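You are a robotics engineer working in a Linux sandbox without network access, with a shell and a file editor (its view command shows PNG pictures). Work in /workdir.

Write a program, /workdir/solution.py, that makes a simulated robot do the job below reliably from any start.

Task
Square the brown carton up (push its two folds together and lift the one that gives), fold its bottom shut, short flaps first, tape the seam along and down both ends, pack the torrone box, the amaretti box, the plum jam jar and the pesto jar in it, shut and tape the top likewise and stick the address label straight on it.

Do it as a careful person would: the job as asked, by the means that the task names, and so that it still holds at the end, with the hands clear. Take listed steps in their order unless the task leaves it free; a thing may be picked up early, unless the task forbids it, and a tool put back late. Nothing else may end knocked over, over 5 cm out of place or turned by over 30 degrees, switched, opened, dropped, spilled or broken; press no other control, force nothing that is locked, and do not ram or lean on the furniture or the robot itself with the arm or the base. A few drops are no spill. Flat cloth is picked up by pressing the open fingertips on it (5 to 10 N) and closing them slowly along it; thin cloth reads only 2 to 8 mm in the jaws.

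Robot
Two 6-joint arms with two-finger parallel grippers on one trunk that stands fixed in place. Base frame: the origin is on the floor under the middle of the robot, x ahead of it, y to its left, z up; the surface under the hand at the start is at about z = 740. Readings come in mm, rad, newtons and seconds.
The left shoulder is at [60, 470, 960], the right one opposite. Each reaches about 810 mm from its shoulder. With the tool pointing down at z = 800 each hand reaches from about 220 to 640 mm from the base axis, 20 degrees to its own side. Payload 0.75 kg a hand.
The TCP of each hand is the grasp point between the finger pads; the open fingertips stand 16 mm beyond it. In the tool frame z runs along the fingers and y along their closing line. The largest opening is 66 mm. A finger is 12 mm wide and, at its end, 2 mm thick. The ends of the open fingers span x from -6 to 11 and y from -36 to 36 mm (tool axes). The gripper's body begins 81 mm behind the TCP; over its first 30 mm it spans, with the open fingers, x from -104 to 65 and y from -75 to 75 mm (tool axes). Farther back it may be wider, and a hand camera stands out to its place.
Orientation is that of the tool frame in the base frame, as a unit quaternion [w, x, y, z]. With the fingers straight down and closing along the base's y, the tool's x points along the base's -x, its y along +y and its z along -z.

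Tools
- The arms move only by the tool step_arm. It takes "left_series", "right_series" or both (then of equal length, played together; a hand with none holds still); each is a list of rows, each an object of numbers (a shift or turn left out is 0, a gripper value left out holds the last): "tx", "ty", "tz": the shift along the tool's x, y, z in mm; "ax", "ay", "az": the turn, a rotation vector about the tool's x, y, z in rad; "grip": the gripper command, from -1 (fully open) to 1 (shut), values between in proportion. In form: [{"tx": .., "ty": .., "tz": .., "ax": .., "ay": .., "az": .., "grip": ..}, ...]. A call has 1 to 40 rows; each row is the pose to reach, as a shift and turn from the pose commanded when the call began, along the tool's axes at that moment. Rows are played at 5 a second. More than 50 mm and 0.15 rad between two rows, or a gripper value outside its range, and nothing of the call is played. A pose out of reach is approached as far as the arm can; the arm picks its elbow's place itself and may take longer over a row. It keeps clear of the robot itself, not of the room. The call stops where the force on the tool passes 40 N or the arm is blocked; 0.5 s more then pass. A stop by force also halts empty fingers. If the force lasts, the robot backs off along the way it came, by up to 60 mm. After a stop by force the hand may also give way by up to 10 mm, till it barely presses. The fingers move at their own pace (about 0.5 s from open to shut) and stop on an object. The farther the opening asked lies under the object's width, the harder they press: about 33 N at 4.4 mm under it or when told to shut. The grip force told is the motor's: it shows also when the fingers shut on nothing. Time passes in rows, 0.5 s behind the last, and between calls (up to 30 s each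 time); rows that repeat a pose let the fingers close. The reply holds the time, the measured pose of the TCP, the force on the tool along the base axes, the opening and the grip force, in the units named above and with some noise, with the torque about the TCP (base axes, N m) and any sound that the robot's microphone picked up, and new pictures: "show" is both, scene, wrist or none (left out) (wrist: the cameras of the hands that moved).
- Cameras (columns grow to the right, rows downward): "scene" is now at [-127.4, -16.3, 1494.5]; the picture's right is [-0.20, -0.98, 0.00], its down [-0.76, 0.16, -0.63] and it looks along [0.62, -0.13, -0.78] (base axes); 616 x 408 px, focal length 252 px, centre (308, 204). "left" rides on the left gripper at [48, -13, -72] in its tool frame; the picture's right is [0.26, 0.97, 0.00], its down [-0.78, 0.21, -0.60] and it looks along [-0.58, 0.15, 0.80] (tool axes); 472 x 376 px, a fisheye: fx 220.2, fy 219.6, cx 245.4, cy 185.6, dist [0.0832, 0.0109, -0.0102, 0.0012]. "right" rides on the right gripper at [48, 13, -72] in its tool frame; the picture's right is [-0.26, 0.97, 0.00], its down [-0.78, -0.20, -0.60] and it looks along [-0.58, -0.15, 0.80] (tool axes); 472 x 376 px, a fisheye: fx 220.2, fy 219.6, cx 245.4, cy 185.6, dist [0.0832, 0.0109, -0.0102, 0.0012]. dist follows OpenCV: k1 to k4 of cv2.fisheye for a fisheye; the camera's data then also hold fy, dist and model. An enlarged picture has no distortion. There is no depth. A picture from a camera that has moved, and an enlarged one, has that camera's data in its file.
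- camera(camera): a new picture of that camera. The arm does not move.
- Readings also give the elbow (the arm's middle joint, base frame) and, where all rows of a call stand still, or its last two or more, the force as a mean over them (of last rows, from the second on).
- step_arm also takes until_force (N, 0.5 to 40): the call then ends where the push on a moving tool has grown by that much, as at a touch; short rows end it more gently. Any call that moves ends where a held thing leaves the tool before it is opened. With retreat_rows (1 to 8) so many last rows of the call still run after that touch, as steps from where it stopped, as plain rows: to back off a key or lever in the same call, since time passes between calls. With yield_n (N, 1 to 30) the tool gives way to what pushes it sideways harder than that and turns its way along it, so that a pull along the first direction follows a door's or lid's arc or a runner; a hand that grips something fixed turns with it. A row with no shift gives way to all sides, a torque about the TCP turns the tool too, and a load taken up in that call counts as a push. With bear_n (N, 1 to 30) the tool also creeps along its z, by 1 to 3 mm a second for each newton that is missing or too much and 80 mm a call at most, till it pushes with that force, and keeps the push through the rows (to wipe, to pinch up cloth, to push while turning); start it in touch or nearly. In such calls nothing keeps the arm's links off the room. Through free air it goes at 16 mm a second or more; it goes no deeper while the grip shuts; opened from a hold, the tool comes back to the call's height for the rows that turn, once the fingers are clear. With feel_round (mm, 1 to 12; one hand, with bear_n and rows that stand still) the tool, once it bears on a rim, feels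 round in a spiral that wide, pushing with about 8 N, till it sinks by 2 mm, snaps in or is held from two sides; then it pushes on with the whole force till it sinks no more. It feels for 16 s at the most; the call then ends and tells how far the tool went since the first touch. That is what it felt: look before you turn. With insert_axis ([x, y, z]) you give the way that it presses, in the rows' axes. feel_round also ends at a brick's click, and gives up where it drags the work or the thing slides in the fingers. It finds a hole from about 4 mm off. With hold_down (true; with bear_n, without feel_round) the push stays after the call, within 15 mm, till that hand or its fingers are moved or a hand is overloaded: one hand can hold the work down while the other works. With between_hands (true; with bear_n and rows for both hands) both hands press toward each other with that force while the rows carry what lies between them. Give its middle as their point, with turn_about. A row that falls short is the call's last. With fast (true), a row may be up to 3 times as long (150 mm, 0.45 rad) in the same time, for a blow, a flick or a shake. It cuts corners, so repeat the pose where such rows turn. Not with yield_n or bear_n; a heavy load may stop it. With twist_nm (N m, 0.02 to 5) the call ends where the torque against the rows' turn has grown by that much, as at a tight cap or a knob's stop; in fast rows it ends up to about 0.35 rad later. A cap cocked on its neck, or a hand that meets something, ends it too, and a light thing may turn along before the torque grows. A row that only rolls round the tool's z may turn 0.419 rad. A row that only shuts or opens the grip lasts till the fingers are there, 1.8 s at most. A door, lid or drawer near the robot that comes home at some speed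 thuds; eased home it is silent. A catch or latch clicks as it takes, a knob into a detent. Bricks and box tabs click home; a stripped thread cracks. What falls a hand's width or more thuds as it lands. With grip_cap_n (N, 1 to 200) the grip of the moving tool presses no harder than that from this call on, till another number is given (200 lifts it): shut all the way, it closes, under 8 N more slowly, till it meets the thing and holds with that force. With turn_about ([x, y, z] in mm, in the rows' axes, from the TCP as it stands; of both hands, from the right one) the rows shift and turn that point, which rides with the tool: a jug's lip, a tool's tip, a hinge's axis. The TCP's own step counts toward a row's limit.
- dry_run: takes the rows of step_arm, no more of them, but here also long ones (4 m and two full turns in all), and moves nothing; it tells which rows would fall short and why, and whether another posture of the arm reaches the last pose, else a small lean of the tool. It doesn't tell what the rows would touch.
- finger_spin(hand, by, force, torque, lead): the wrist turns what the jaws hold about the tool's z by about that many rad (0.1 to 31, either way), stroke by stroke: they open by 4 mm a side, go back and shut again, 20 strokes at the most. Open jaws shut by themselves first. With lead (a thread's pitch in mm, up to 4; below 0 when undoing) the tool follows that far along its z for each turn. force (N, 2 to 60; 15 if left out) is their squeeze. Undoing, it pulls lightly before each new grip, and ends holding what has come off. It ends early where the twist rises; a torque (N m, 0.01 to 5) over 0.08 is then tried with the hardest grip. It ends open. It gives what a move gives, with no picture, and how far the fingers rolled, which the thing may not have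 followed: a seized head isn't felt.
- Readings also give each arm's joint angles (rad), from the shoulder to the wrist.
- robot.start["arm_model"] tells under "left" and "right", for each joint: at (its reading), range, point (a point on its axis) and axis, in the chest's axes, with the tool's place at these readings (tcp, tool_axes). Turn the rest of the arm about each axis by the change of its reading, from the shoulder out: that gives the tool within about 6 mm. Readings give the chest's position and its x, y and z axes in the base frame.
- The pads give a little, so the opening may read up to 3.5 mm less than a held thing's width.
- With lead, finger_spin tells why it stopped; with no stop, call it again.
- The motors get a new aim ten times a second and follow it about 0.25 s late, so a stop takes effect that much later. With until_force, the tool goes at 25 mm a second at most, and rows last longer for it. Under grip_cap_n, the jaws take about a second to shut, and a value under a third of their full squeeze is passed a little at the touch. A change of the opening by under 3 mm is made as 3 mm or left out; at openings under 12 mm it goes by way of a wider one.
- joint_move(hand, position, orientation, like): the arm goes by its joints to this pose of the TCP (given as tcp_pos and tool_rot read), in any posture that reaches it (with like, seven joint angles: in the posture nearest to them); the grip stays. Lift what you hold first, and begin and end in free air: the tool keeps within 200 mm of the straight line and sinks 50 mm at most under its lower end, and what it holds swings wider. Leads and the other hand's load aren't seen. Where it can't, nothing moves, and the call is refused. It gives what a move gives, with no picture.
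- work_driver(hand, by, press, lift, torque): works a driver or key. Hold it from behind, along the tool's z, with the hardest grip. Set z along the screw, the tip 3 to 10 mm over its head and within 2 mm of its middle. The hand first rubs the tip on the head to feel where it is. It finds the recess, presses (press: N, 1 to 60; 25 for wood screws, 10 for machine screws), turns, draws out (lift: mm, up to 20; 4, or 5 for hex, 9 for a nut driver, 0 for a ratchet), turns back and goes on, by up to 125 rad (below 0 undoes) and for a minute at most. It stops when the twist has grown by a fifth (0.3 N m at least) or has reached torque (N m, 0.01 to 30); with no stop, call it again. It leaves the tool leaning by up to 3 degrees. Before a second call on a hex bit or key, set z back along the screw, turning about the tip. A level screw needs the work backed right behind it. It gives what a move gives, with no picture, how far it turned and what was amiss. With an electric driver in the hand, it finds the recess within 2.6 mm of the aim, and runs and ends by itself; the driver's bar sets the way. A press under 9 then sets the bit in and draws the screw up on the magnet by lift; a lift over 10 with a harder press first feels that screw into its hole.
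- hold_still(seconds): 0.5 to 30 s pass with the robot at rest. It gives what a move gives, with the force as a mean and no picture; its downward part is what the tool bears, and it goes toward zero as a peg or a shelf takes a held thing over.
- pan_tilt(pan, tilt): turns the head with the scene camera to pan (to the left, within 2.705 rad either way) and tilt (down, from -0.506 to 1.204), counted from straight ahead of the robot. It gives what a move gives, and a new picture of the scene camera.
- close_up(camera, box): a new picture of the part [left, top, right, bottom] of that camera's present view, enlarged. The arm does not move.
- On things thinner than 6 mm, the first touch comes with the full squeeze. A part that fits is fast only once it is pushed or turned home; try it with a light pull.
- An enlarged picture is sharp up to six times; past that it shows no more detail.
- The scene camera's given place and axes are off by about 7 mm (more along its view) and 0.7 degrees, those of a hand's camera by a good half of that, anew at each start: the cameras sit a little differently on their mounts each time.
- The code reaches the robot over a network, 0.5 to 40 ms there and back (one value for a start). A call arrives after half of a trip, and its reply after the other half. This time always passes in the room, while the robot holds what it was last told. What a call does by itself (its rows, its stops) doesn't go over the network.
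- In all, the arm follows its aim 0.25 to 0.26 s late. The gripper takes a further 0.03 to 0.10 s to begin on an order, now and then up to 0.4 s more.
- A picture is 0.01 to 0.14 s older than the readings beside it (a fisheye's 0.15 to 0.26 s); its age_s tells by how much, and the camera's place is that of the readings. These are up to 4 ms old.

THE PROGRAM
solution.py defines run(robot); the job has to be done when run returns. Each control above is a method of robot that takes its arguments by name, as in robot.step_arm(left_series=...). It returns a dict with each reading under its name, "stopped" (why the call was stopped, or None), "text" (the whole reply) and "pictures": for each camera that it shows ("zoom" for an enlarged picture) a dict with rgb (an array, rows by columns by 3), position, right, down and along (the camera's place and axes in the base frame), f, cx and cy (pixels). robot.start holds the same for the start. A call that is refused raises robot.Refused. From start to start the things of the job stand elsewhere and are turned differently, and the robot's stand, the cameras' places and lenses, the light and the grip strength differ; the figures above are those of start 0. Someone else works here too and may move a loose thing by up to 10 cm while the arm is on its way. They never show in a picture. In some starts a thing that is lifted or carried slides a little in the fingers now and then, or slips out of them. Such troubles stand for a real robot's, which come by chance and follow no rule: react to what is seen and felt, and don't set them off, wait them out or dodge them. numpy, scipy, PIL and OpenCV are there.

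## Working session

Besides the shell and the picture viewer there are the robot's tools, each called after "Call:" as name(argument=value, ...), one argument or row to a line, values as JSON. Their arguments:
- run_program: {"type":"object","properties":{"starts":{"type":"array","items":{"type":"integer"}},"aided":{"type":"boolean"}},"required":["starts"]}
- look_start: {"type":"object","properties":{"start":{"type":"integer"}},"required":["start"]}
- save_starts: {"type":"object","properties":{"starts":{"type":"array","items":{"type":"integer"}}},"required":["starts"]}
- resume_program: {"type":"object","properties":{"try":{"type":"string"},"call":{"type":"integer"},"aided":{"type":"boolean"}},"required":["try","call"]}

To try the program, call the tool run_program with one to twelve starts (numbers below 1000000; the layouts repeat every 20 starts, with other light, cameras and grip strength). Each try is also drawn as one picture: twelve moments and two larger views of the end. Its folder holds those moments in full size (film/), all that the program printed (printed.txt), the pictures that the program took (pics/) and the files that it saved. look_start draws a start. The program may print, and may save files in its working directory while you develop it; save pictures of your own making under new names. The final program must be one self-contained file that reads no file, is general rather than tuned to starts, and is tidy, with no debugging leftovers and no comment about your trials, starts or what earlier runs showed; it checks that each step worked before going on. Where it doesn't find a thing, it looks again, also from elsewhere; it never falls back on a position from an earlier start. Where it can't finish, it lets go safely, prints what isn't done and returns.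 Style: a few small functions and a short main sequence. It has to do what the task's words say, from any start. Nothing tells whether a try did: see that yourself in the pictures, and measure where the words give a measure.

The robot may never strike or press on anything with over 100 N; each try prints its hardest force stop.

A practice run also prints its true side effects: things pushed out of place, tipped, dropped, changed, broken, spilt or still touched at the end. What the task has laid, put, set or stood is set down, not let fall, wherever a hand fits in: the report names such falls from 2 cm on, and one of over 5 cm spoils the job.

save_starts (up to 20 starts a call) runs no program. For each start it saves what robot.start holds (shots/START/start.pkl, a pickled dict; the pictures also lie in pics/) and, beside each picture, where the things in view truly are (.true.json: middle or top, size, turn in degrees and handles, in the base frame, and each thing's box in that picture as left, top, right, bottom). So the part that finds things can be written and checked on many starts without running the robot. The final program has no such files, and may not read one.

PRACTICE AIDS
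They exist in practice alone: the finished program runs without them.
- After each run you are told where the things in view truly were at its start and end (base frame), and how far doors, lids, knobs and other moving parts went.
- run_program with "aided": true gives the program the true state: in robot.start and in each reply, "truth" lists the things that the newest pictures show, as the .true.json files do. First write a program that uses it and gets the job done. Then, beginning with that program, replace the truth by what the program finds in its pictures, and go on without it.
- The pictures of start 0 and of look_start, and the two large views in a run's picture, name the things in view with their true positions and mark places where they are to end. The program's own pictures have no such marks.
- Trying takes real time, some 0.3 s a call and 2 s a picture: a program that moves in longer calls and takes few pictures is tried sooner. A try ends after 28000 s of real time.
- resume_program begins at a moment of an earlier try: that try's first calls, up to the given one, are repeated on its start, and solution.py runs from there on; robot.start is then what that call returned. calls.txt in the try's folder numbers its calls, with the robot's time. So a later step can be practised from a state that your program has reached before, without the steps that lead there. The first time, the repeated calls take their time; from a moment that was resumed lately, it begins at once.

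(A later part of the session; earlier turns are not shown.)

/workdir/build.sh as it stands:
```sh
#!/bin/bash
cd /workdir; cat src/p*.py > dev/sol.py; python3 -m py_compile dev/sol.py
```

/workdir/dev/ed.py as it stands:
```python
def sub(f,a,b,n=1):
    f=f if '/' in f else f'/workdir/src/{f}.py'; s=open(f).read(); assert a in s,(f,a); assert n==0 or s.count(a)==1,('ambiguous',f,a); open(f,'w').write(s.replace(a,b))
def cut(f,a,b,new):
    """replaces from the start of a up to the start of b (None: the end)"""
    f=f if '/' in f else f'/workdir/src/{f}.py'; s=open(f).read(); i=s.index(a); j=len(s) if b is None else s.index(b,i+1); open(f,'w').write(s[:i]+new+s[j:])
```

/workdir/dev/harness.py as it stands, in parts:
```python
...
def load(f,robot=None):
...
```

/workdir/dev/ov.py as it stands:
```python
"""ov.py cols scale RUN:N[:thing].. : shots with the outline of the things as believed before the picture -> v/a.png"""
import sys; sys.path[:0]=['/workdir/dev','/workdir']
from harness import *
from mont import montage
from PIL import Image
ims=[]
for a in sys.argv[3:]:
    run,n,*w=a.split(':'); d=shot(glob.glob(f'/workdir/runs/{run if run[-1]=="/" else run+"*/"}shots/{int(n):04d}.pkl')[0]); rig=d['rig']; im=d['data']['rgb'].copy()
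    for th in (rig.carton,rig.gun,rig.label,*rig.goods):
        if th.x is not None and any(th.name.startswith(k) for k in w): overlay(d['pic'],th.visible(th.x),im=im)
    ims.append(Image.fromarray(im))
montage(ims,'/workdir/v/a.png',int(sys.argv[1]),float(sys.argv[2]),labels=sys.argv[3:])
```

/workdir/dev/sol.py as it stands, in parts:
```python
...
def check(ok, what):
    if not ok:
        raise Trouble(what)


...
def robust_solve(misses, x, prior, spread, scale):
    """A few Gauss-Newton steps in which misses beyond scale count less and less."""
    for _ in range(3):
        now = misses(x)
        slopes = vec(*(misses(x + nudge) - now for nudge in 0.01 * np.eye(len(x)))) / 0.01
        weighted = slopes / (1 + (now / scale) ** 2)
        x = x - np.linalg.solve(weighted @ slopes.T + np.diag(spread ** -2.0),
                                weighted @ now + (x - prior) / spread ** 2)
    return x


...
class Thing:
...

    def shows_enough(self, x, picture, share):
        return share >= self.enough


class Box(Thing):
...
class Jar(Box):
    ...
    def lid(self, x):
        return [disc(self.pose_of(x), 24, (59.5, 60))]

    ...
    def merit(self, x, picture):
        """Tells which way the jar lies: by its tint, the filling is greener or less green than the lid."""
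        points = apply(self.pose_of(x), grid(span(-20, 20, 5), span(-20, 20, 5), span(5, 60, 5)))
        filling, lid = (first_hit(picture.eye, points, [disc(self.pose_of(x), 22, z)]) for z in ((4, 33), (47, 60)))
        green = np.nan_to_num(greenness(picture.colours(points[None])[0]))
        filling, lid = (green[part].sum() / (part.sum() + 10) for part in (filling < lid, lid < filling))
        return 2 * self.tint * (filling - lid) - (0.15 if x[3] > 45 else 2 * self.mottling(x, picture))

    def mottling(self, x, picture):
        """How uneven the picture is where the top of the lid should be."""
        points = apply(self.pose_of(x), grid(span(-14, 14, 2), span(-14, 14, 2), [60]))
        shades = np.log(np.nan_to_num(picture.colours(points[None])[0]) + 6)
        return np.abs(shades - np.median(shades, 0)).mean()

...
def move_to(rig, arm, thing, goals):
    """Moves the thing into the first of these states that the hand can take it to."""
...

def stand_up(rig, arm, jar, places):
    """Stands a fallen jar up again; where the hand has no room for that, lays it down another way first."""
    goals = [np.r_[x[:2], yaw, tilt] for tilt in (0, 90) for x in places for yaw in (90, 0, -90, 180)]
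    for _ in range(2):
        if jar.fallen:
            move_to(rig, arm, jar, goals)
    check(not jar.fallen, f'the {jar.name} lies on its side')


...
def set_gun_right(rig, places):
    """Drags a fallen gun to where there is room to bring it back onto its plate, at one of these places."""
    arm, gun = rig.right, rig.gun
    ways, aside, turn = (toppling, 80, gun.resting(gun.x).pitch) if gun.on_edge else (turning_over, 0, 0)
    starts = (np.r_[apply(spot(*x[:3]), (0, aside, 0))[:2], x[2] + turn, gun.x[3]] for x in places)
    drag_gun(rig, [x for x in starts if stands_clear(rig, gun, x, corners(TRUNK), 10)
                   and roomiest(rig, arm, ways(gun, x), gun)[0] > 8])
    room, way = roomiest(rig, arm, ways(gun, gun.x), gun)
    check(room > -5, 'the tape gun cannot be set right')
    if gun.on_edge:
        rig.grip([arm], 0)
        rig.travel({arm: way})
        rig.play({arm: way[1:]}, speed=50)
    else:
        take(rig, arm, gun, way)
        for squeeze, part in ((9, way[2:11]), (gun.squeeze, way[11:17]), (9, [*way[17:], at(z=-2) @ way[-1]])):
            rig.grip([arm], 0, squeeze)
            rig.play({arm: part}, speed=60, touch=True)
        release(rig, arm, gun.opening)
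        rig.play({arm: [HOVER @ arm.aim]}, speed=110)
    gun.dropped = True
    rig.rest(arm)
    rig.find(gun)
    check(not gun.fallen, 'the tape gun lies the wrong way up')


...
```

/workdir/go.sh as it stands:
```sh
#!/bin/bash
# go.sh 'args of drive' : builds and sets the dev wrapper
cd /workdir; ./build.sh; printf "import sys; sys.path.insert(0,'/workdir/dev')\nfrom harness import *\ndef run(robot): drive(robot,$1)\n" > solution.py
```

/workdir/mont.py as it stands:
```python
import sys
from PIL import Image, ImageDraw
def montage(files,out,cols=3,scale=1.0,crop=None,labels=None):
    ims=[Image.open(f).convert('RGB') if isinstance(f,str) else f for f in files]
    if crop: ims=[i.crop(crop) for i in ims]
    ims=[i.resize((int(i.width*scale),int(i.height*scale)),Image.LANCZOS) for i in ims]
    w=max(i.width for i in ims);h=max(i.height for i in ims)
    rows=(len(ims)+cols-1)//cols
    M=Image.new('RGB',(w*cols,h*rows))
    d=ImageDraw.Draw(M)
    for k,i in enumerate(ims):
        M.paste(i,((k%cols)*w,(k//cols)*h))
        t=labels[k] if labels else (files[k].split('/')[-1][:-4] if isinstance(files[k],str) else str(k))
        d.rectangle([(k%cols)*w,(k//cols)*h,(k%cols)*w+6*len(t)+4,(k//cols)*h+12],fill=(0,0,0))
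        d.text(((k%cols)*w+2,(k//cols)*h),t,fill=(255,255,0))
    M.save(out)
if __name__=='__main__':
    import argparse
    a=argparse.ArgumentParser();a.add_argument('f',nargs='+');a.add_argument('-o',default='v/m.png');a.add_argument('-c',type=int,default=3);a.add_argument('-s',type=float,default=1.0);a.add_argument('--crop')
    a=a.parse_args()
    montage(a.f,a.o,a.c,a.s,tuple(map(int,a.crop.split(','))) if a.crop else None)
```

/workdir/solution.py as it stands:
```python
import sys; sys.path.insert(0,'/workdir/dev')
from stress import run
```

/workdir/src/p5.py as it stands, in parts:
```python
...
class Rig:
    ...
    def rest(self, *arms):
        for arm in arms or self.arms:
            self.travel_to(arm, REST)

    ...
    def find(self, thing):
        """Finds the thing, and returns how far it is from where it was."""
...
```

```bash
cd /workdir/dev; python3 - <<'E'
from ed import *
sub('p4','''
    def shows_enough(self, x, picture, share):
        return share >= self.enough and (x[3] > 45 or self.mottling(x, picture) < 0.14)
''','')
sub('p8','''    for _ in range(2):
        if jar.fallen:
            move_to(rig, arm, jar, goals)
    check(''','''    for _ in range(3):
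        if jar.fallen:
            move_to(rig, arm, jar, goals)
            find_afresh(rig, arm, jar)
    check(''')
sub('p8','''    gun.dropped = True
    rig.rest(arm)
    rig.find(gun)
''','''    find_afresh(rig, arm, gun)
''')
sub('p8','''def stand_up(rig, arm, jar, places):''','''def find_afresh(rig, arm, thing):
    """Finds a thing without taking for granted which way up it is."""
    thing.dropped = True
    rig.rest(arm)
    rig.find(thing)


def stand_up(rig, arm, jar, places):''')
E
cd ..; ./build.sh; cd dev; python3 - <<'E' 2>&1 | grep -v "Warn\|return"
import pickle
R=[r for r in pickle.load(open('jarfeat.pkl','rb')) if max(r[3][0][1],r[3][1][1])>.4 and r[2]['tilt']<45]
M=sorted(((o[0][1]+o[0][2]-o[1][1]-o[1][2],f,t,o) for f,k,t,o in R),key=lambda m:m[0])
for m,f,t,o in M[:14]: print('  %.2f'%m,f[14:26],f[-8:-4],t['name'][:4],*('%.2f+%.2f s%.2f |'%r[1:] for r in o))
E
python3 ov.py 4 0.6 093_start116:153:plum 093_start116:225:plum 080_start6:508:plum 087_start4:111:plum
```

```text
  -1.08 093_start116 0153 plum 0.57+-1.08 s1.00 | 0.59+-0.02 s0.54 |
  -0.39 087_start4/s 0111 plum 0.57+-0.31 s1.00 | 0.41+0.24 s0.38 |
  -0.21 080_start6/s 0508 plum 0.59+-0.19 s0.93 | 0.55+0.06 s0.90 |
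  -0.17 093_start116 0225 plum 0.74+-0.28 s1.00 | 0.62+0.00 s0.85 |
  -0.02 088_start14/ 0107 plum 0.75+0.13 s1.00 | 0.79+0.11 s0.76 |
  -0.00 087_start5/s 0107 pest 0.80+0.17 s1.00 | 0.80+0.17 s1.00 |
  -0.00 095_start5/s 0107 plum 0.78+0.28 s1.00 | 0.78+0.28 s1.00 |
  0.00 103_start213 0111 pest 0.81+0.05 s1.00 | 0.81+0.05 s1.00 |
  0.00 087_start13/ 0112 plum 0.86+0.40 s0.36 | 0.86+0.40 s0.36 |
  0.00 087_start3/s 0111 pest 0.88+0.22 s1.00 | 0.88+0.22 s1.00 |
  0.00 088_start13/ 0112 plum 0.88+0.39 s0.28 | 0.88+0.39 s0.28 |
  0.00 103_start218 0108 plum 0.75+0.56 s1.00 | 0.75+0.56 s1.00 |
  0.01 088_start15/ 0180 plum 0.84+-0.01 s0.98 | 0.90+-0.08 s0.85 |
  0.01 103_start213 0171 pest 0.82+-0.01 s1.00 | 0.90+-0.09 s0.87 |
```

View /workdir/v/a.png

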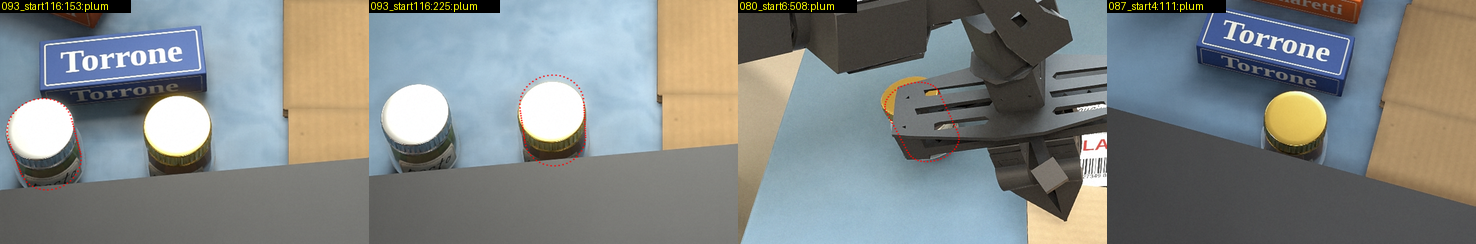

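```bash
cd /workdir/dev; python3 - <<'E'
from ed import *
sub('p4',"(0.15 if x[3] > 45 else","(0.3 if x[3] > 45 else")
sub('p4','''"""Tells which way the jar lies: by its tint, the filling is greener or less green than the lid."""''','''"""By its tint, the filling is greener or less green than the lid; a lid seen from above is even."""''')
E
cd ..; ./build.sh; grep -n "merit" src/*.py; cat src/p6.py; awk 'length>120' dev/sol.py
```

```text
src/p3.py:242:        options.append((score.max() + thing.merit(x, picture), x))
src/p4.py:57:    def merit(self, x, picture):
src/p4.py:150:    def merit(self, x, picture):
src/p4.py:257:    def merit(self, x, picture):
# ----------------------------------------------------------------------------------------------------- the survey

ARM_ERRORS = vec(1.2, 0.6, 0.6, 4, 2.5, 1.5, 5, 5, 4, 0.5, 0.5, 3, 3, 6, 0.3, 0.3, 0.3)
HEAD_ERRORS = vec(4, 4, 14, 0.5, 0.5, 0.5)


def viewpoints(rig, arm, target, count):
    """Postures, as unlike as possible, in which the hand's camera looks at the target."""
    options = []
    low, high = (-70, -70, -180, 0, -180, 270), (70, 70, 180, 55, 180, 470)
    for x, y, side, slant, roll, back in np.random.default_rng(0).uniform(low, high, (900, 6)):
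        pose = at(*target + (x, y, 0)) @ rz(side) @ ry(slant) @ DOWN @ rz(roll) @ at(z=-back) @ ry(17) @ at(-45, 0, 88)
        if len(options) < 5 * count and pose[2, 3] > 900 and pose[0, 3] > 230:
            options += [q for q in arm.postures(pose) if q[4] > 0.3 and abs(q[3]) < 1.8 and arm.slack(q) > 0.3
                        and rig.clearance(arm, [q], rig.obstacles()) > 50]
    check(options, f'the {arm.name} hand has no place to look from')
    chosen = [arm.q]
    for _ in range(count):
        chosen.append(max(options, key=lambda q: norm((q - chosen) * (3, 2, 2, 1.5, 1.5, 0.7), axis=1).min()))
    return sorted(chosen[1:], key=lambda q: q[5])


def gather_views(rig):
    """Pictures of the flat carton: both halves from the head, and many from each hand, with its arm and joints."""
    points = corners(rig.carton.solid(rig.carton.x))
    along = apply(inv(rig.carton.pose), points)[:, 1]
    views = [(None, None, rig.zoom(points[half], 40)) for half in (along > -125, along < -35)]
    for arm in rig.arms:
        for q in viewpoints(rig, arm, points.mean(0), 12):
            rig.travel_to(arm, q)
            views.append((arm, arm.q, rig.hand_view(arm)))
        rig.rest(arm)
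    return views


def calibrate(rig, views):
    """Fits the errors of both arms and of all cameras, so that the views agree on where the carton lies."""
    carton = rig.carton

    def unpack(x):
        errors = {None: x[3:9], rig.left: x[9:26], rig.right: x[26:]}
        fixes = [arm.camera_fix(q, errors[arm]) if arm else rig.head_fix(errors[None]) for arm, q, _ in views]
        return carton.solid(np.r_[x[:3], carton.x[3:]]), [fix @ view[2].told for fix, view in zip(fixes, views)]

    def misses(x):
        parts, poses = unpack(x)
        return 2 * np.concatenate([plane_misses(pose, parts, *planes) for pose, planes in zip(poses, found)])

    x = prior = np.r_[carton.x[:3], np.zeros(40)]
    for reach in (32, 20, 10, 5, 3):
        parts, poses = unpack(x)
        for (_, _, picture), pose in zip(views, poses):
            picture.pose = pose
        found = [edge_planes(view[2], parts, reach, carton.style._replace(inner_reach=0)) for view in views]
        x = robust_solve(misses, x, prior, np.r_[30, 30, 5, HEAD_ERRORS, ARM_ERRORS, ARM_ERRORS], reach / 2)
    carton.x[:3], rig.head_errors, rig.left.errors, rig.right.errors = np.split(x, (3, 9, 26))
    agreeing = [np.sum(np.abs(plane_misses(pose, parts, *planes)) < 2) > 40 for pose, planes in zip(poses, found)]
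    check(np.mean(agreeing) > 0.9, 'the views of the flat carton do not agree')


def table_edges(rig):
    """x of the table's near edge, as far as the trunk lets it be seen, and y of its right and left edges."""
    picture, xs, ys = rig.overview(), span(180, 330, 3), span(-1100, 700, 4)
    near = xs[np.argmax(is_table(picture.from_above(xs, span(-650, 340, 6))).mean(1) > 0.3)]
    seen = ys[is_table(picture.from_above(span(290, 620, 6), ys)).mean(0) > 0.3]
    return near if near > 238 else 195, seen[0], seen[-1]


def tell_jars_apart(rig):
    """The plum jam has a golden lid, the pesto a silver one; the rim shows it even where the top glares."""
    def rim_warmth(x):
        rim = apply(spot(*x[:3]), [apply(rz(turn), (22, 0, 54)) for turn in span(0, 350, 10)])
        return np.nanmean(warmth(rig.zoom(rim, 50).colours(rim[None])))

    plum, pesto = rig.goods[2:]
    pesto.x, plum.x = sorted((plum.x, pesto.x), key=rim_warmth)


def choose_places(rig):
    """Where to open, pack and tape the carton: on the table, near the robot and within reach of both arms."""
    x = np.clip(rig.edges[0] + 95, 325, 355)
    rig.opening_place = spot(x + 5, min(-170, rig.label.x[1] - 280))
    rig.packing_place = spot(x, 38 - 0.6 * (360 - x))
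    rig.taping_place = spot(np.clip(rig.edges[0] + 120, 335, 380), -204, 34)


def survey(rig):
    rig.rest()
    rig.turn_head(*HEAD)
    rig.find(rig.carton)
    rig.find(rig.leaflet)
    calibrate(rig, gather_views(rig))
    check(rig.find(rig.carton) < 5, 'the carton was moved while it was measured')


def find_things(rig):
    rig.edges = table_edges(rig)
    for thing in (rig.leaflet, rig.gun, rig.label, *rig.goods):
        rig.find(thing)
    tell_jars_apart(rig)
    rig.gun_home = rig.gun.x
    choose_places(rig)
```

```bash
cd /workdir; ./go.sh "0,23,verbose=0,retry=True"; cat solution.py; grep -n "0.3 if x\[3\]\|def find_afresh\|def check_unmoved\|def remoteness\|22, 13, 8" dev/sol.py; python3 -m pyflakes dev/sol.py 2>&1 | head; awk 'length>120' dev/sol.py
```

```text
import sys; sys.path.insert(0,'/workdir/dev')
from harness import *
def run(robot): drive(robot,0,23,verbose=0,retry=True)
731:        return 2 * self.tint * (filling - lid) - (0.3 if x[3] > 45 else 2 * self.mottling(x, picture))
992:        for limit in (22, 13, 8):
1677:def check_unmoved(rig, arm, thing, before):
1801:    def remoteness(x):
1815:def find_afresh(rig, arm, thing):
python3.13: No module named pyflakes
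```

Call:
run_program(
  starts=[240,241,242,243,244,245,246,247,248,249,250,251],
)

```text
start 240: the program ran to its end; ended at 1437 s after 994 calls; force stops 0; side effects: none; picture: runs/104_start240/film.png
truly, at the start (base frame, mm): brown carton middle [357.0, -122.0, 742.0], turned -78.0 degrees; torrone box middle [370.0, 230.0, 755.0], turned 90.0 degrees; brown carton inside top [309.0, -133.0, 823.0], turned -78.0 degrees; amaretti box middle [451.0, 140.0, 758.0], turned 88.0 degrees; plum jam jar middle [285.0, 119.0, 770.0], turned -88.0 degrees; pesto jar middle [268.0, 240.0, 770.0], turned -101.0 degrees; address label middle [580.0, 196.0, 815.0], turned -70.0 degrees; brown carton left wall middle [350.0, -88.0, 748.0], turned to 2.0 degrees (shut 90.0, open 0.0); brown carton left bottom flap middle [259.0, -108.0, 748.0], turned to 0.0 degrees (shut 90.0, open 0.0); brown carton front bottom flap middle [263.0, -143.0, 742.0], turned to 0.0 degrees (shut 90.0, open 0.0); label feeder middle [604.0, 205.0, 777.0], turned -70.0 degrees; brown carton left top flap middle [440.0, -68.0, 748.0], turned to 0.0 degrees (shut 90.0, open 0.0); brown carton front top flap middle [451.0, -101.0, 742.0], turned to 0.0 degrees (shut 90.0, open 0.0); brown carton back wall middle [392.0, -278.0, 751.0], turned to 178.0 degrees (shut 90.0, open 0.0); brown carton back bottom flap middle [297.0, -299.0, 751.0], turned to 0.0 degrees (shut 90.0, open 0.0); brown carton back top flap middle [486.0, -258.0, 751.0], turned to 0.0 degrees (shut 90.0, open 0.0)
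truly, at the end (base frame, mm): brown carton middle [409.0, -151.0, 797.0], turned -58.0 degrees; address label middle [377.0, -179.0, 855.0], turned -148.0 degrees; brown carton right top flap middle [380.0, -262.0, 848.0], turned to 92.1 degrees (shut 90.0, open 0.0); brown carton right wall middle [403.0, -296.0, 797.0], turned to 87.8 degrees (shut 90.0, open 0.0); red tape gun middle [505.0, -445.0, 769.0], turned 15.0 degrees; brown carton back top flap middle [308.0, -221.0, 853.0], turned to 90.1 degrees (shut 90.0, open 0.0); brown carton front top flap middle [374.0, -173.0, 853.0], turned to 90.3 degrees (shut 90.0, open 0.0); brown carton back wall middle [273.0, -243.0, 797.0], turned to 92.2 degrees (shut 90.0, open 0.0); brown carton left top flap middle [302.0, -132.0, 849.0], turned to 90.0 degrees (shut 90.0, open 0.0); label feeder middle [604.0, 205.0, 777.0], turned -70.0 degrees
truly, parts that move: brown carton left wall turns from 90 (shut) to 0 (open) degrees: 2 at the start, 2 to 135 on the way, 87.8 at the end; brown carton left bottom flap turns from 90 (shut) to 0 (open) degrees: 0 at the start, 0 to 165.5 on the way, 89.7 at the end; brown carton front bottom flap turns from 90 (shut) to 0 (open) degrees: 0 at the start, -0.6 to 90.6 on the way, 90 at the end; brown carton left top flap turns from 90 (shut) to 0 (open) degrees: 0 at the start, -109.5 to 143.5 on the way, 90 at the end; brown carton front top flap turns from 90 (shut) to 0 (open) degrees: 0 at the start, -105 to 90.3 on the way, 90.3 at the end; brown carton back wall turns from 90 (shut) to 0 (open) degrees: 178 at the start, 45 to 178 on the way, 92.2 at the end; brown carton back bottom flap turns from 90 (shut) to 0 (open) degrees: 0 at the start, -0.6 to 90.5 on the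 way, 90 at the end; brown carton back top flap turns from 90 (shut) to 0 (open) degrees: 0 at the start, -107.7 to 90.4 on the way, 90.1 at the end

start 241: the program ran to its end; ended at 1270 s after 889 calls; force stops 0; side effects: none; picture: runs/104_start241/film.png
truly, at the start (base frame, mm): torrone box middle [485.0, 149.0, 755.0], turned 35.0 degrees; brown carton inside top [419.0, -91.0, 823.0], turned -92.0 degrees; amaretti box middle [477.0, 274.0, 758.0], turned -5.0 degrees; plum jam jar middle [339.0, 110.0, 770.0], turned -73.0 degrees; pesto jar middle [298.0, 189.0, 770.0], turned -90.0 degrees; address label middle [620.0, 188.0, 815.0], turned -74.0 degrees; brown carton left bottom flap middle [377.0, -54.0, 748.0], turned to 0.0 degrees (shut 90.0, open 0.0); brown carton front bottom flap middle [372.0, -89.0, 742.0], turned to 0.0 degrees (shut 90.0, open 0.0); brown carton left wall middle [470.0, -58.0, 748.0], turned to 2.0 degrees (shut 90.0, open 0.0); brown carton back bottom flap middle [365.0, -248.0, 751.0], turned to 0.0 degrees (shut 90.0, open 0.0); brown carton back wall middle [461.0, -253.0, 751.0], turned to 178.0 degrees (shut 90.0, open 0.0); brown carton left top flap middle [562.0, -62.0, 748.0], turned to 0.0 degrees (shut 90.0, open 0.0); brown carton front top flap middle [565.0, -97.0, 742.0], turned to 0.0 degrees (shut 90.0, open 0.0); brown carton back top flap middle [558.0, -257.0, 751.0], turned to 0.0 degrees (shut 90.0, open 0.0)
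truly, at the end (base frame, mm): brown carton middle [431.0, -155.0, 797.0], turned -57.0 degrees; address label middle [399.0, -185.0, 855.0], turned -147.0 degrees; brown carton right top flap middle [405.0, -267.0, 848.0], turned to 92.3 degrees (shut 90.0, open 0.0); brown carton right wall middle [428.0, -300.0, 797.0], turned to 87.7 degrees (shut 90.0, open 0.0); brown carton back top flap middle [332.0, -227.0, 853.0], turned to 90.2 degrees (shut 90.0, open 0.0); red tape gun middle [551.0, -466.0, 769.0], turned 10.0 degrees; brown carton back wall middle [298.0, -250.0, 797.0], turned to 92.3 degrees (shut 90.0, open 0.0); brown carton front top flap middle [397.0, -177.0, 853.0], turned to 90.3 degrees (shut 90.0, open 0.0); brown carton left top flap middle [324.0, -138.0, 849.0], turned to 90.1 degrees (shut 90.0, open 0.0)
truly, parts that move: brown carton left bottom flap turns from 90 (shut) to 0 (open) degrees: 0 at the start, 0 to 161.1 on the way, 89.7 at the end; brown carton front bottom flap turns from 90 (shut) to 0 (open) degrees: 0 at the start, 0 to 90.5 on the way, 90 at the end; brown carton left wall turns from 90 (shut) to 0 (open) degrees: 2 at the start, 2 to 135 on the way, 87.7 at the end; brown carton back bottom flap turns from 90 (shut) to 0 (open) degrees: 0 at the start, 0 to 90.6 on the way, 90 at the end; brown carton back wall turns from 90 (shut) to 0 (open) degrees: 178 at the start, 45 to 178 on the way, 92.3 at the end; brown carton left top flap turns from 90 (shut) to 0 (open) degrees: 0 at the start, -108.9 to 143.6 on the way, 90.1 at the end; brown carton front top flap turns from 90 (shut) to 0 (open) degrees: 0 at the start, -107.6 to 90.3 on the way, 90.3 at the end; brown carton back top flap turns from 90 (shut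) to 0 (open) degrees: 0 at the start, -109.2 to 90.3 on the way, 90.2 at the end

start 242: the program ran to its end; ended at 1349 s after 942 calls; force stops 0; side effects: none; picture: runs/104_start242/film.png
truly, at the start (base frame, mm): brown carton middle [387.0, -164.0, 742.0], turned -61.0 degrees; torrone box middle [315.0, 50.0, 755.0], turned -90.0 degrees; brown carton inside top [343.0, -187.0, 823.0], turned -61.0 degrees; amaretti box middle [397.0, 77.0, 758.0], turned -88.0 degrees; plum jam jar middle [237.0, -7.0, 770.0], turned 7.0 degrees; pesto jar middle [225.0, 67.0, 770.0], turned -88.0 degrees; address label middle [498.0, 108.0, 815.0], turned -82.0 degrees; label feeder middle [524.0, 111.0, 777.0], turned -82.0 degrees; brown carton front bottom flap middle [302.0, -210.0, 742.0], turned to 0.0 degrees (shut 90.0, open 0.0); brown carton left bottom flap middle [289.0, -177.0, 748.0], turned to 0.0 degrees (shut 90.0, open 0.0); brown carton left wall middle [370.0, -133.0, 748.0], turned to 2.0 degrees (shut 90.0, open 0.0); brown carton back bottom flap middle [379.0, -350.0, 751.0], turned to 0.0 degrees (shut 90.0, open 0.0); brown carton back wall middle [464.0, -304.0, 751.0], turned to 178.0 degrees (shut 90.0, open 0.0); brown carton left top flap middle [451.0, -89.0, 748.0], turned to 0.0 degrees (shut 90.0, open 0.0); brown carton front top flap middle [471.0, -117.0, 742.0], turned to 0.0 degrees (shut 90.0, open 0.0); brown carton back top flap middle [548.0, -258.0, 751.0], turned to 0.0 degrees (shut 90.0, open 0.0)
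truly, at the end (base frame, mm): brown carton middle [400.0, -149.0, 797.0], turned -57.0 degrees; address label middle [371.0, -174.0, 855.0], turned -148.0 degrees; brown carton right top flap middle [374.0, -261.0, 848.0], turned to 92.2 degrees (shut 90.0, open 0.0); red tape gun middle [458.0, -547.0, 769.0], turned 30.0 degrees; brown carton right wall middle [397.0, -294.0, 797.0], turned to 87.7 degrees (shut 90.0, open 0.0); brown carton back top flap middle [301.0, -221.0, 853.0], turned to 90.1 degrees (shut 90.0, open 0.0); brown carton front top flap middle [366.0, -171.0, 853.0], turned to 90.3 degrees (shut 90.0, open 0.0); brown carton back wall middle [267.0, -243.0, 797.0], turned to 92.3 degrees (shut 90.0, open 0.0); brown carton left top flap middle [293.0, -131.0, 849.0], turned to 90.0 degrees (shut 90.0, open 0.0)
truly, parts that move: brown carton front bottom flap turns from 90 (shut) to 0 (open) degrees: 0 at the start, 0 to 90.5 on the way, 90 at the end; brown carton left bottom flap turns from 90 (shut) to 0 (open) degrees: 0 at the start, 0 to 163.8 on the way, 89.7 at the end; brown carton left wall turns from 90 (shut) to 0 (open) degrees: 2 at the start, 2 to 135 on the way, 87.7 at the end; brown carton back bottom flap turns from 90 (shut) to 0 (open) degrees: 0 at the start, 0 to 90.5 on the way, 90 at the end; brown carton back wall turns from 90 (shut) to 0 (open) degrees: 178 at the start, 45 to 178 on the way, 92.3 at the end; brown carton left top flap turns from 90 (shut) to 0 (open) degrees: 0 at the start, -108.8 to 143.6 on the way, 90 at the end; brown carton front top flap turns from 90 (shut) to 0 (open) degrees: 0 at the start, -104.1 to 90.3 on the way, 90.3 at the end; brown carton back top flap turns from 90 (shut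) to 0 (open) degrees: 0 at the start, -103.5 to 90.4 on the way, 90.1 at the end

start 243: the program ran to its end; ended at 1321 s after 933 calls; force stops 0; side effects: none; picture: runs/104_start243/film.png
truly, at the start (base frame, mm): torrone box middle [313.0, 33.0, 755.0], turned 51.0 degrees; brown carton inside top [336.0, -176.0, 823.0], turned -107.0 degrees; amaretti box middle [447.0, 56.0, 758.0], turned -80.0 degrees; plum jam jar middle [270.0, 156.0, 770.0], turned 31.0 degrees; pesto jar middle [434.0, 205.0, 770.0], turned 59.0 degrees; address label middle [558.0, 45.0, 815.0], turned -97.0 degrees; brown carton left wall middle [393.0, -156.0, 748.0], turned to 2.0 degrees (shut 90.0, open 0.0); brown carton left bottom flap middle [305.0, -130.0, 748.0], turned to 0.0 degrees (shut 90.0, open 0.0); brown carton left top flap middle [482.0, -183.0, 748.0], turned to 0.0 degrees (shut 90.0, open 0.0); brown carton front bottom flap middle [291.0, -162.0, 742.0], turned to 0.0 degrees (shut 90.0, open 0.0); brown carton front top flap middle [475.0, -218.0, 742.0], turned to 0.0 degrees (shut 90.0, open 0.0); brown carton back wall middle [337.0, -343.0, 751.0], turned to 178.0 degrees (shut 90.0, open 0.0); brown carton back bottom flap middle [244.0, -315.0, 751.0], turned to 0.0 degrees (shut 90.0, open 0.0); brown carton back top flap middle [429.0, -371.0, 751.0], turned to 0.0 degrees (shut 90.0, open 0.0); label feeder middle [584.0, 42.0, 777.0], turned -97.0 degrees; leaflet middle [764.0, -135.0, 873.0], turned -90.0 degrees
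truly, at the end (base frame, mm): brown carton middle [407.0, -147.0, 797.0], turned -56.0 degrees; address label middle [378.0, -175.0, 855.0], turned -146.0 degrees; brown carton right top flap middle [384.0, -260.0, 848.0], turned to 92.3 degrees (shut 90.0, open 0.0); red tape gun middle [447.0, -545.0, 769.0], turned -4.0 degrees; brown carton right wall middle [408.0, -292.0, 797.0], turned to 87.6 degrees (shut 90.0, open 0.0); brown carton back top flap middle [310.0, -222.0, 853.0], turned to 90.3 degrees (shut 90.0, open 0.0); brown carton back wall middle [276.0, -245.0, 797.0], turned to 92.4 degrees (shut 90.0, open 0.0); brown carton front top flap middle [374.0, -170.0, 853.0], turned to 90.3 degrees (shut 90.0, open 0.0); brown carton left top flap middle [300.0, -132.0, 849.0], turned to 90.0 degrees (shut 90.0, open 0.0)
truly, parts that move: brown carton left wall turns from 90 (shut) to 0 (open) degrees: 2 at the start, 2 to 135 on the way, 87.6 at the end; brown carton left bottom flap turns from 90 (shut) to 0 (open) degrees: 0 at the start, 0 to 164.6 on the way, 89.7 at the end; brown carton left top flap turns from 90 (shut) to 0 (open) degrees: 0 at the start, -109.8 to 143.8 on the way, 90 at the end; brown carton front bottom flap turns from 90 (shut) to 0 (open) degrees: 0 at the start, -0.2 to 90.5 on the way, 90 at the end; brown carton front top flap turns from 90 (shut) to 0 (open) degrees: 0 at the start, -106.2 to 90.3 on the way, 90.3 at the end; brown carton back wall turns from 90 (shut) to 0 (open) degrees: 178 at the start, 45 to 178 on the way, 92.4 at the end; brown carton back bottom flap turns from 90 (shut) to 0 (open) degrees: 0 at the start, -0.1 to 90.5 on the way, 90 at the end; brown carton back top flap turns from 90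 (shut) to 0 (open) degrees: 0 at the start, -103.6 to 90.3 on the way, 90.3 at the end

start 244: the program ran to its end; ended at 1327 s after 939 calls; force stops 0; side effects: none; picture: runs/104_start244/film.png
truly, at the start (base frame, mm): brown carton middle [345.0, -70.0, 742.0], turned -90.0 degrees; torrone box middle [310.0, 145.0, 755.0], turned -89.0 degrees; brown carton inside top [295.0, -70.0, 823.0], turned -90.0 degrees; amaretti box middle [393.0, 140.0, 758.0], turned -89.0 degrees; plum jam jar middle [227.0, 105.0, 770.0], turned -90.0 degrees; pesto jar middle [364.0, 256.0, 770.0], turned -9.0 degrees; address label middle [505.0, 140.0, 815.0], turned -90.0 degrees; label feeder middle [531.0, 140.0, 777.0], turned -90.0 degrees; brown carton left bottom flap middle [253.0, -35.0, 748.0], turned to 0.0 degrees (shut 90.0, open 0.0); brown carton front bottom flap middle [249.0, -70.0, 742.0], turned to 0.0 degrees (shut 90.0, open 0.0); brown carton left wall middle [345.0, -35.0, 748.0], turned to 2.0 degrees (shut 90.0, open 0.0); brown carton back bottom flap middle [249.0, -230.0, 751.0], turned to 0.0 degrees (shut 90.0, open 0.0); brown carton back wall middle [345.0, -230.0, 751.0], turned to 178.0 degrees (shut 90.0, open 0.0); brown carton left top flap middle [437.0, -35.0, 748.0], turned to 0.0 degrees (shut 90.0, open 0.0); brown carton front top flap middle [441.0, -70.0, 742.0], turned to 0.0 degrees (shut 90.0, open 0.0); brown carton back top flap middle [441.0, -230.0, 751.0], turned to 0.0 degrees (shut 90.0, open 0.0)
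truly, at the end (base frame, mm): brown carton middle [406.0, 19.0, 797.0], turned -87.0 degrees; address label middle [368.0, 8.0, 855.0], turned -177.0 degrees; red tape gun middle [372.0, -445.0, 769.0], turned 9.0 degrees; brown carton left wall middle [318.0, 128.0, 797.0], turned to 87.7 degrees (shut 90.0, open 0.0); brown carton left top flap middle [322.0, 88.0, 849.0], turned to 90.0 degrees (shut 90.0, open 0.0); brown carton right wall middle [331.0, -105.0, 797.0], turned to 87.7 degrees (shut 90.0, open 0.0); label feeder middle [531.0, 140.0, 777.0], turned -90.0 degrees
truly, parts that move: brown carton left bottom flap turns from 90 (shut) to 0 (open) degrees: 0 at the start, 0 to 164.7 on the way, 89.7 at the end; brown carton front bottom flap turns from 90 (shut) to 0 (open) degrees: 0 at the start, 0 to 90.5 on the way, 90 at the end; brown carton left wall turns from 90 (shut) to 0 (open) degrees: 2 at the start, 2 to 135 on the way, 87.7 at the end; brown carton back bottom flap turns from 90 (shut) to 0 (open) degrees: 0 at the start, 0 to 90.6 on the way, 90 at the end; brown carton back wall turns from 90 (shut) to 0 (open) degrees: 178 at the start, 45 to 178 on the way, 92.3 at the end; brown carton left top flap turns from 90 (shut) to 0 (open) degrees: 0 at the start, -107.5 to 143.6 on the way, 90 at the end; brown carton front top flap turns from 90 (shut) to 0 (open) degrees: 0 at the start, -107.2 to 90.3 on the way, 90.3 at the end; brown carton back top flap turns from 90 (shut) to 0 (open) degrees: 0 at the start, -103.4 to 90.4 on the way, 90 at the end

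start 245: the program ran to its end; ended at 1315 s after 926 calls; force stops 0; side effects: none; picture: runs/104_start245/film.png
truly, at the start (base frame, mm): brown carton middle [360.0, -98.0, 742.0], turned -73.0 degrees; torrone box middle [410.0, 310.0, 755.0], turned -157.0 degrees; brown carton inside top [312.0, -112.0, 823.0], turned -73.0 degrees; amaretti box middle [520.0, 127.0, 758.0], turned -88.0 degrees; plum jam jar middle [419.0, 104.0, 770.0], turned 80.0 degrees; pesto jar middle [322.0, 118.0, 770.0], turned 150.0 degrees; address label middle [606.0, 115.0, 815.0], turned -98.0 degrees; brown carton left bottom flap middle [261.0, -91.0, 748.0], turned to 0.0 degrees (shut 90.0, open 0.0); brown carton left wall middle [350.0, -64.0, 748.0], turned to 2.0 degrees (shut 90.0, open 0.0); brown carton front bottom flap middle [267.0, -126.0, 742.0], turned to 0.0 degrees (shut 90.0, open 0.0); brown carton back bottom flap middle [313.0, -279.0, 751.0], turned to 0.0 degrees (shut 90.0, open 0.0); brown carton back wall middle [405.0, -251.0, 751.0], turned to 178.0 degrees (shut 90.0, open 0.0); brown carton left top flap middle [438.0, -38.0, 748.0], turned to 0.0 degrees (shut 90.0, open 0.0); brown carton front top flap middle [452.0, -71.0, 742.0], turned to 0.0 degrees (shut 90.0, open 0.0); brown carton back top flap middle [498.0, -224.0, 751.0], turned to 0.0 degrees (shut 90.0, open 0.0); label feeder middle [632.0, 112.0, 777.0], turned -98.0 degrees
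truly, at the end (base frame, mm): brown carton middle [431.0, -157.0, 797.0], turned -57.0 degrees; address label middle [400.0, -184.0, 855.0], turned -147.0 degrees; brown carton right top flap middle [404.0, -269.0, 848.0], turned to 92.1 degrees (shut 90.0, open 0.0); brown carton right wall middle [427.0, -302.0, 797.0], turned to 87.7 degrees (shut 90.0, open 0.0); brown carton back top flap middle [331.0, -229.0, 853.0], turned to 90.2 degrees (shut 90.0, open 0.0); red tape gun middle [522.0, -436.0, 769.0], turned 12.0 degrees; brown carton back wall middle [297.0, -251.0, 797.0], turned to 92.3 degrees (shut 90.0, open 0.0); brown carton front top flap middle [397.0, -179.0, 853.0], turned to 90.3 degrees (shut 90.0, open 0.0); brown carton left top flap middle [324.0, -139.0, 849.0], turned to 90.0 degrees (shut 90.0, open 0.0); brown carton left wall middle [300.0, -106.0, 797.0], turned to 87.7 degrees (shut 90.0, open 0.0)
truly, parts that move: brown carton left bottom flap turns from 90 (shut) to 0 (open) degrees: 0 at the start, 0 to 166.9 on the way, 89.7 at the end; brown carton left wall turns from 90 (shut) to 0 (open) degrees: 2 at the start, 2 to 135 on the way, 87.7 at the end; brown carton front bottom flap turns from 90 (shut) to 0 (open) degrees: 0 at the start, 0 to 90.6 on the way, 90 at the end; brown carton back bottom flap turns from 90 (shut) to 0 (open) degrees: 0 at the start, 0 to 90.5 on the way, 90 at the end; brown carton back wall turns from 90 (shut) to 0 (open) degrees: 178 at the start, 45 to 178 on the way, 92.3 at the end; brown carton left top flap turns from 90 (shut) to 0 (open) degrees: 0 at the start, -110.8 to 143.5 on the way, 90 at the end; brown carton front top flap turns from 90 (shut) to 0 (open) degrees: 0 at the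 start, -105.7 to 90.3 on the way, 90.3 at the end; brown carton back top flap turns from 90 (shut) to 0 (open) degrees: 0 at the start, -107.3 to 90.4 on the way, 90.2 at the end

start 246: the program ran to its end; ended at 1125 s after 758 calls; force stops 0; side effects: gift pesto was dropped, not set down; pesto jar was let fall 16 cm into its place; picture: runs/104_start246/film.png
truly, at the start (base frame, mm): brown carton middle [372.0, -134.0, 742.0], turned -99.0 degrees; torrone box middle [317.0, 86.0, 755.0], turned -98.0 degrees; brown carton inside top [323.0, -126.0, 823.0], turned -99.0 degrees; amaretti box middle [368.0, 255.0, 758.0], turned 61.0 degrees; plum jam jar middle [399.0, 83.0, 770.0], turned -1.0 degrees; pesto jar middle [232.0, 165.0, 770.0], turned -177.0 degrees; address label middle [506.0, 173.0, 815.0], turned -90.0 degrees; brown carton left bottom flap middle [286.0, -85.0, 748.0], turned to 0.0 degrees (shut 90.0, open 0.0); brown carton front bottom flap middle [277.0, -119.0, 742.0], turned to 0.0 degrees (shut 90.0, open 0.0); brown carton left wall middle [377.0, -99.0, 748.0], turned to 2.0 degrees (shut 90.0, open 0.0); brown carton back bottom flap middle [253.0, -277.0, 751.0], turned to 0.0 degrees (shut 90.0, open 0.0); brown carton left top flap middle [469.0, -113.0, 748.0], turned to 0.0 degrees (shut 90.0, open 0.0); brown carton back wall middle [348.0, -292.0, 751.0], turned to 178.0 degrees (shut 90.0, open 0.0); brown carton front top flap middle [467.0, -148.0, 742.0], turned to 0.0 degrees (shut 90.0, open 0.0); label feeder middle [532.0, 173.0, 777.0], turned -90.0 degrees; brown carton back top flap middle [443.0, -306.0, 751.0], turned to 0.0 degrees (shut 90.0, open 0.0)
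truly, at the end (base frame, mm): brown carton middle [381.0, -72.0, 797.0], turned -79.0 degrees; torrone box middle [321.0, -164.0, 762.0], turned -169.0 degrees; brown carton inside top [301.0, -88.0, 748.0], turned -79.0 degrees; amaretti box middle [285.0, -6.0, 765.0], turned 14.0 degrees; plum jam jar middle [347.0, -84.0, 774.0], turned 10.0 degrees; pesto jar middle [261.0, -119.0, 770.0], turned 101.0 degrees; address label middle [506.0, 173.0, 815.0], turned -90.0 degrees; brown carton right top flap middle [334.0, -242.0, 866.0], turned to -65.8 degrees (shut 90.0, open 0.0); red tape gun middle [474.0, -558.0, 769.0], turned 16.0 degrees; brown carton right wall middle [325.0, -206.0, 797.0], turned to 87.6 degrees (shut 90.0, open 0.0); label feeder middle [532.0, 173.0, 777.0], turned -90.0 degrees; brown carton right bottom flap middle [315.0, -166.0, 745.0], turned to 89.8 degrees (shut 90.0, open 0.0); leaflet middle [625.0, -162.0, 873.0], turned -95.0 degrees; brown carton front top flap middle [417.0, -65.0, 872.0], turned to -62.3 degrees (shut 90.0, open 0.0); brown carton back top flap middle [187.0, -118.0, 872.0], turned to -62.5 degrees (shut 90.0, open 0.0)
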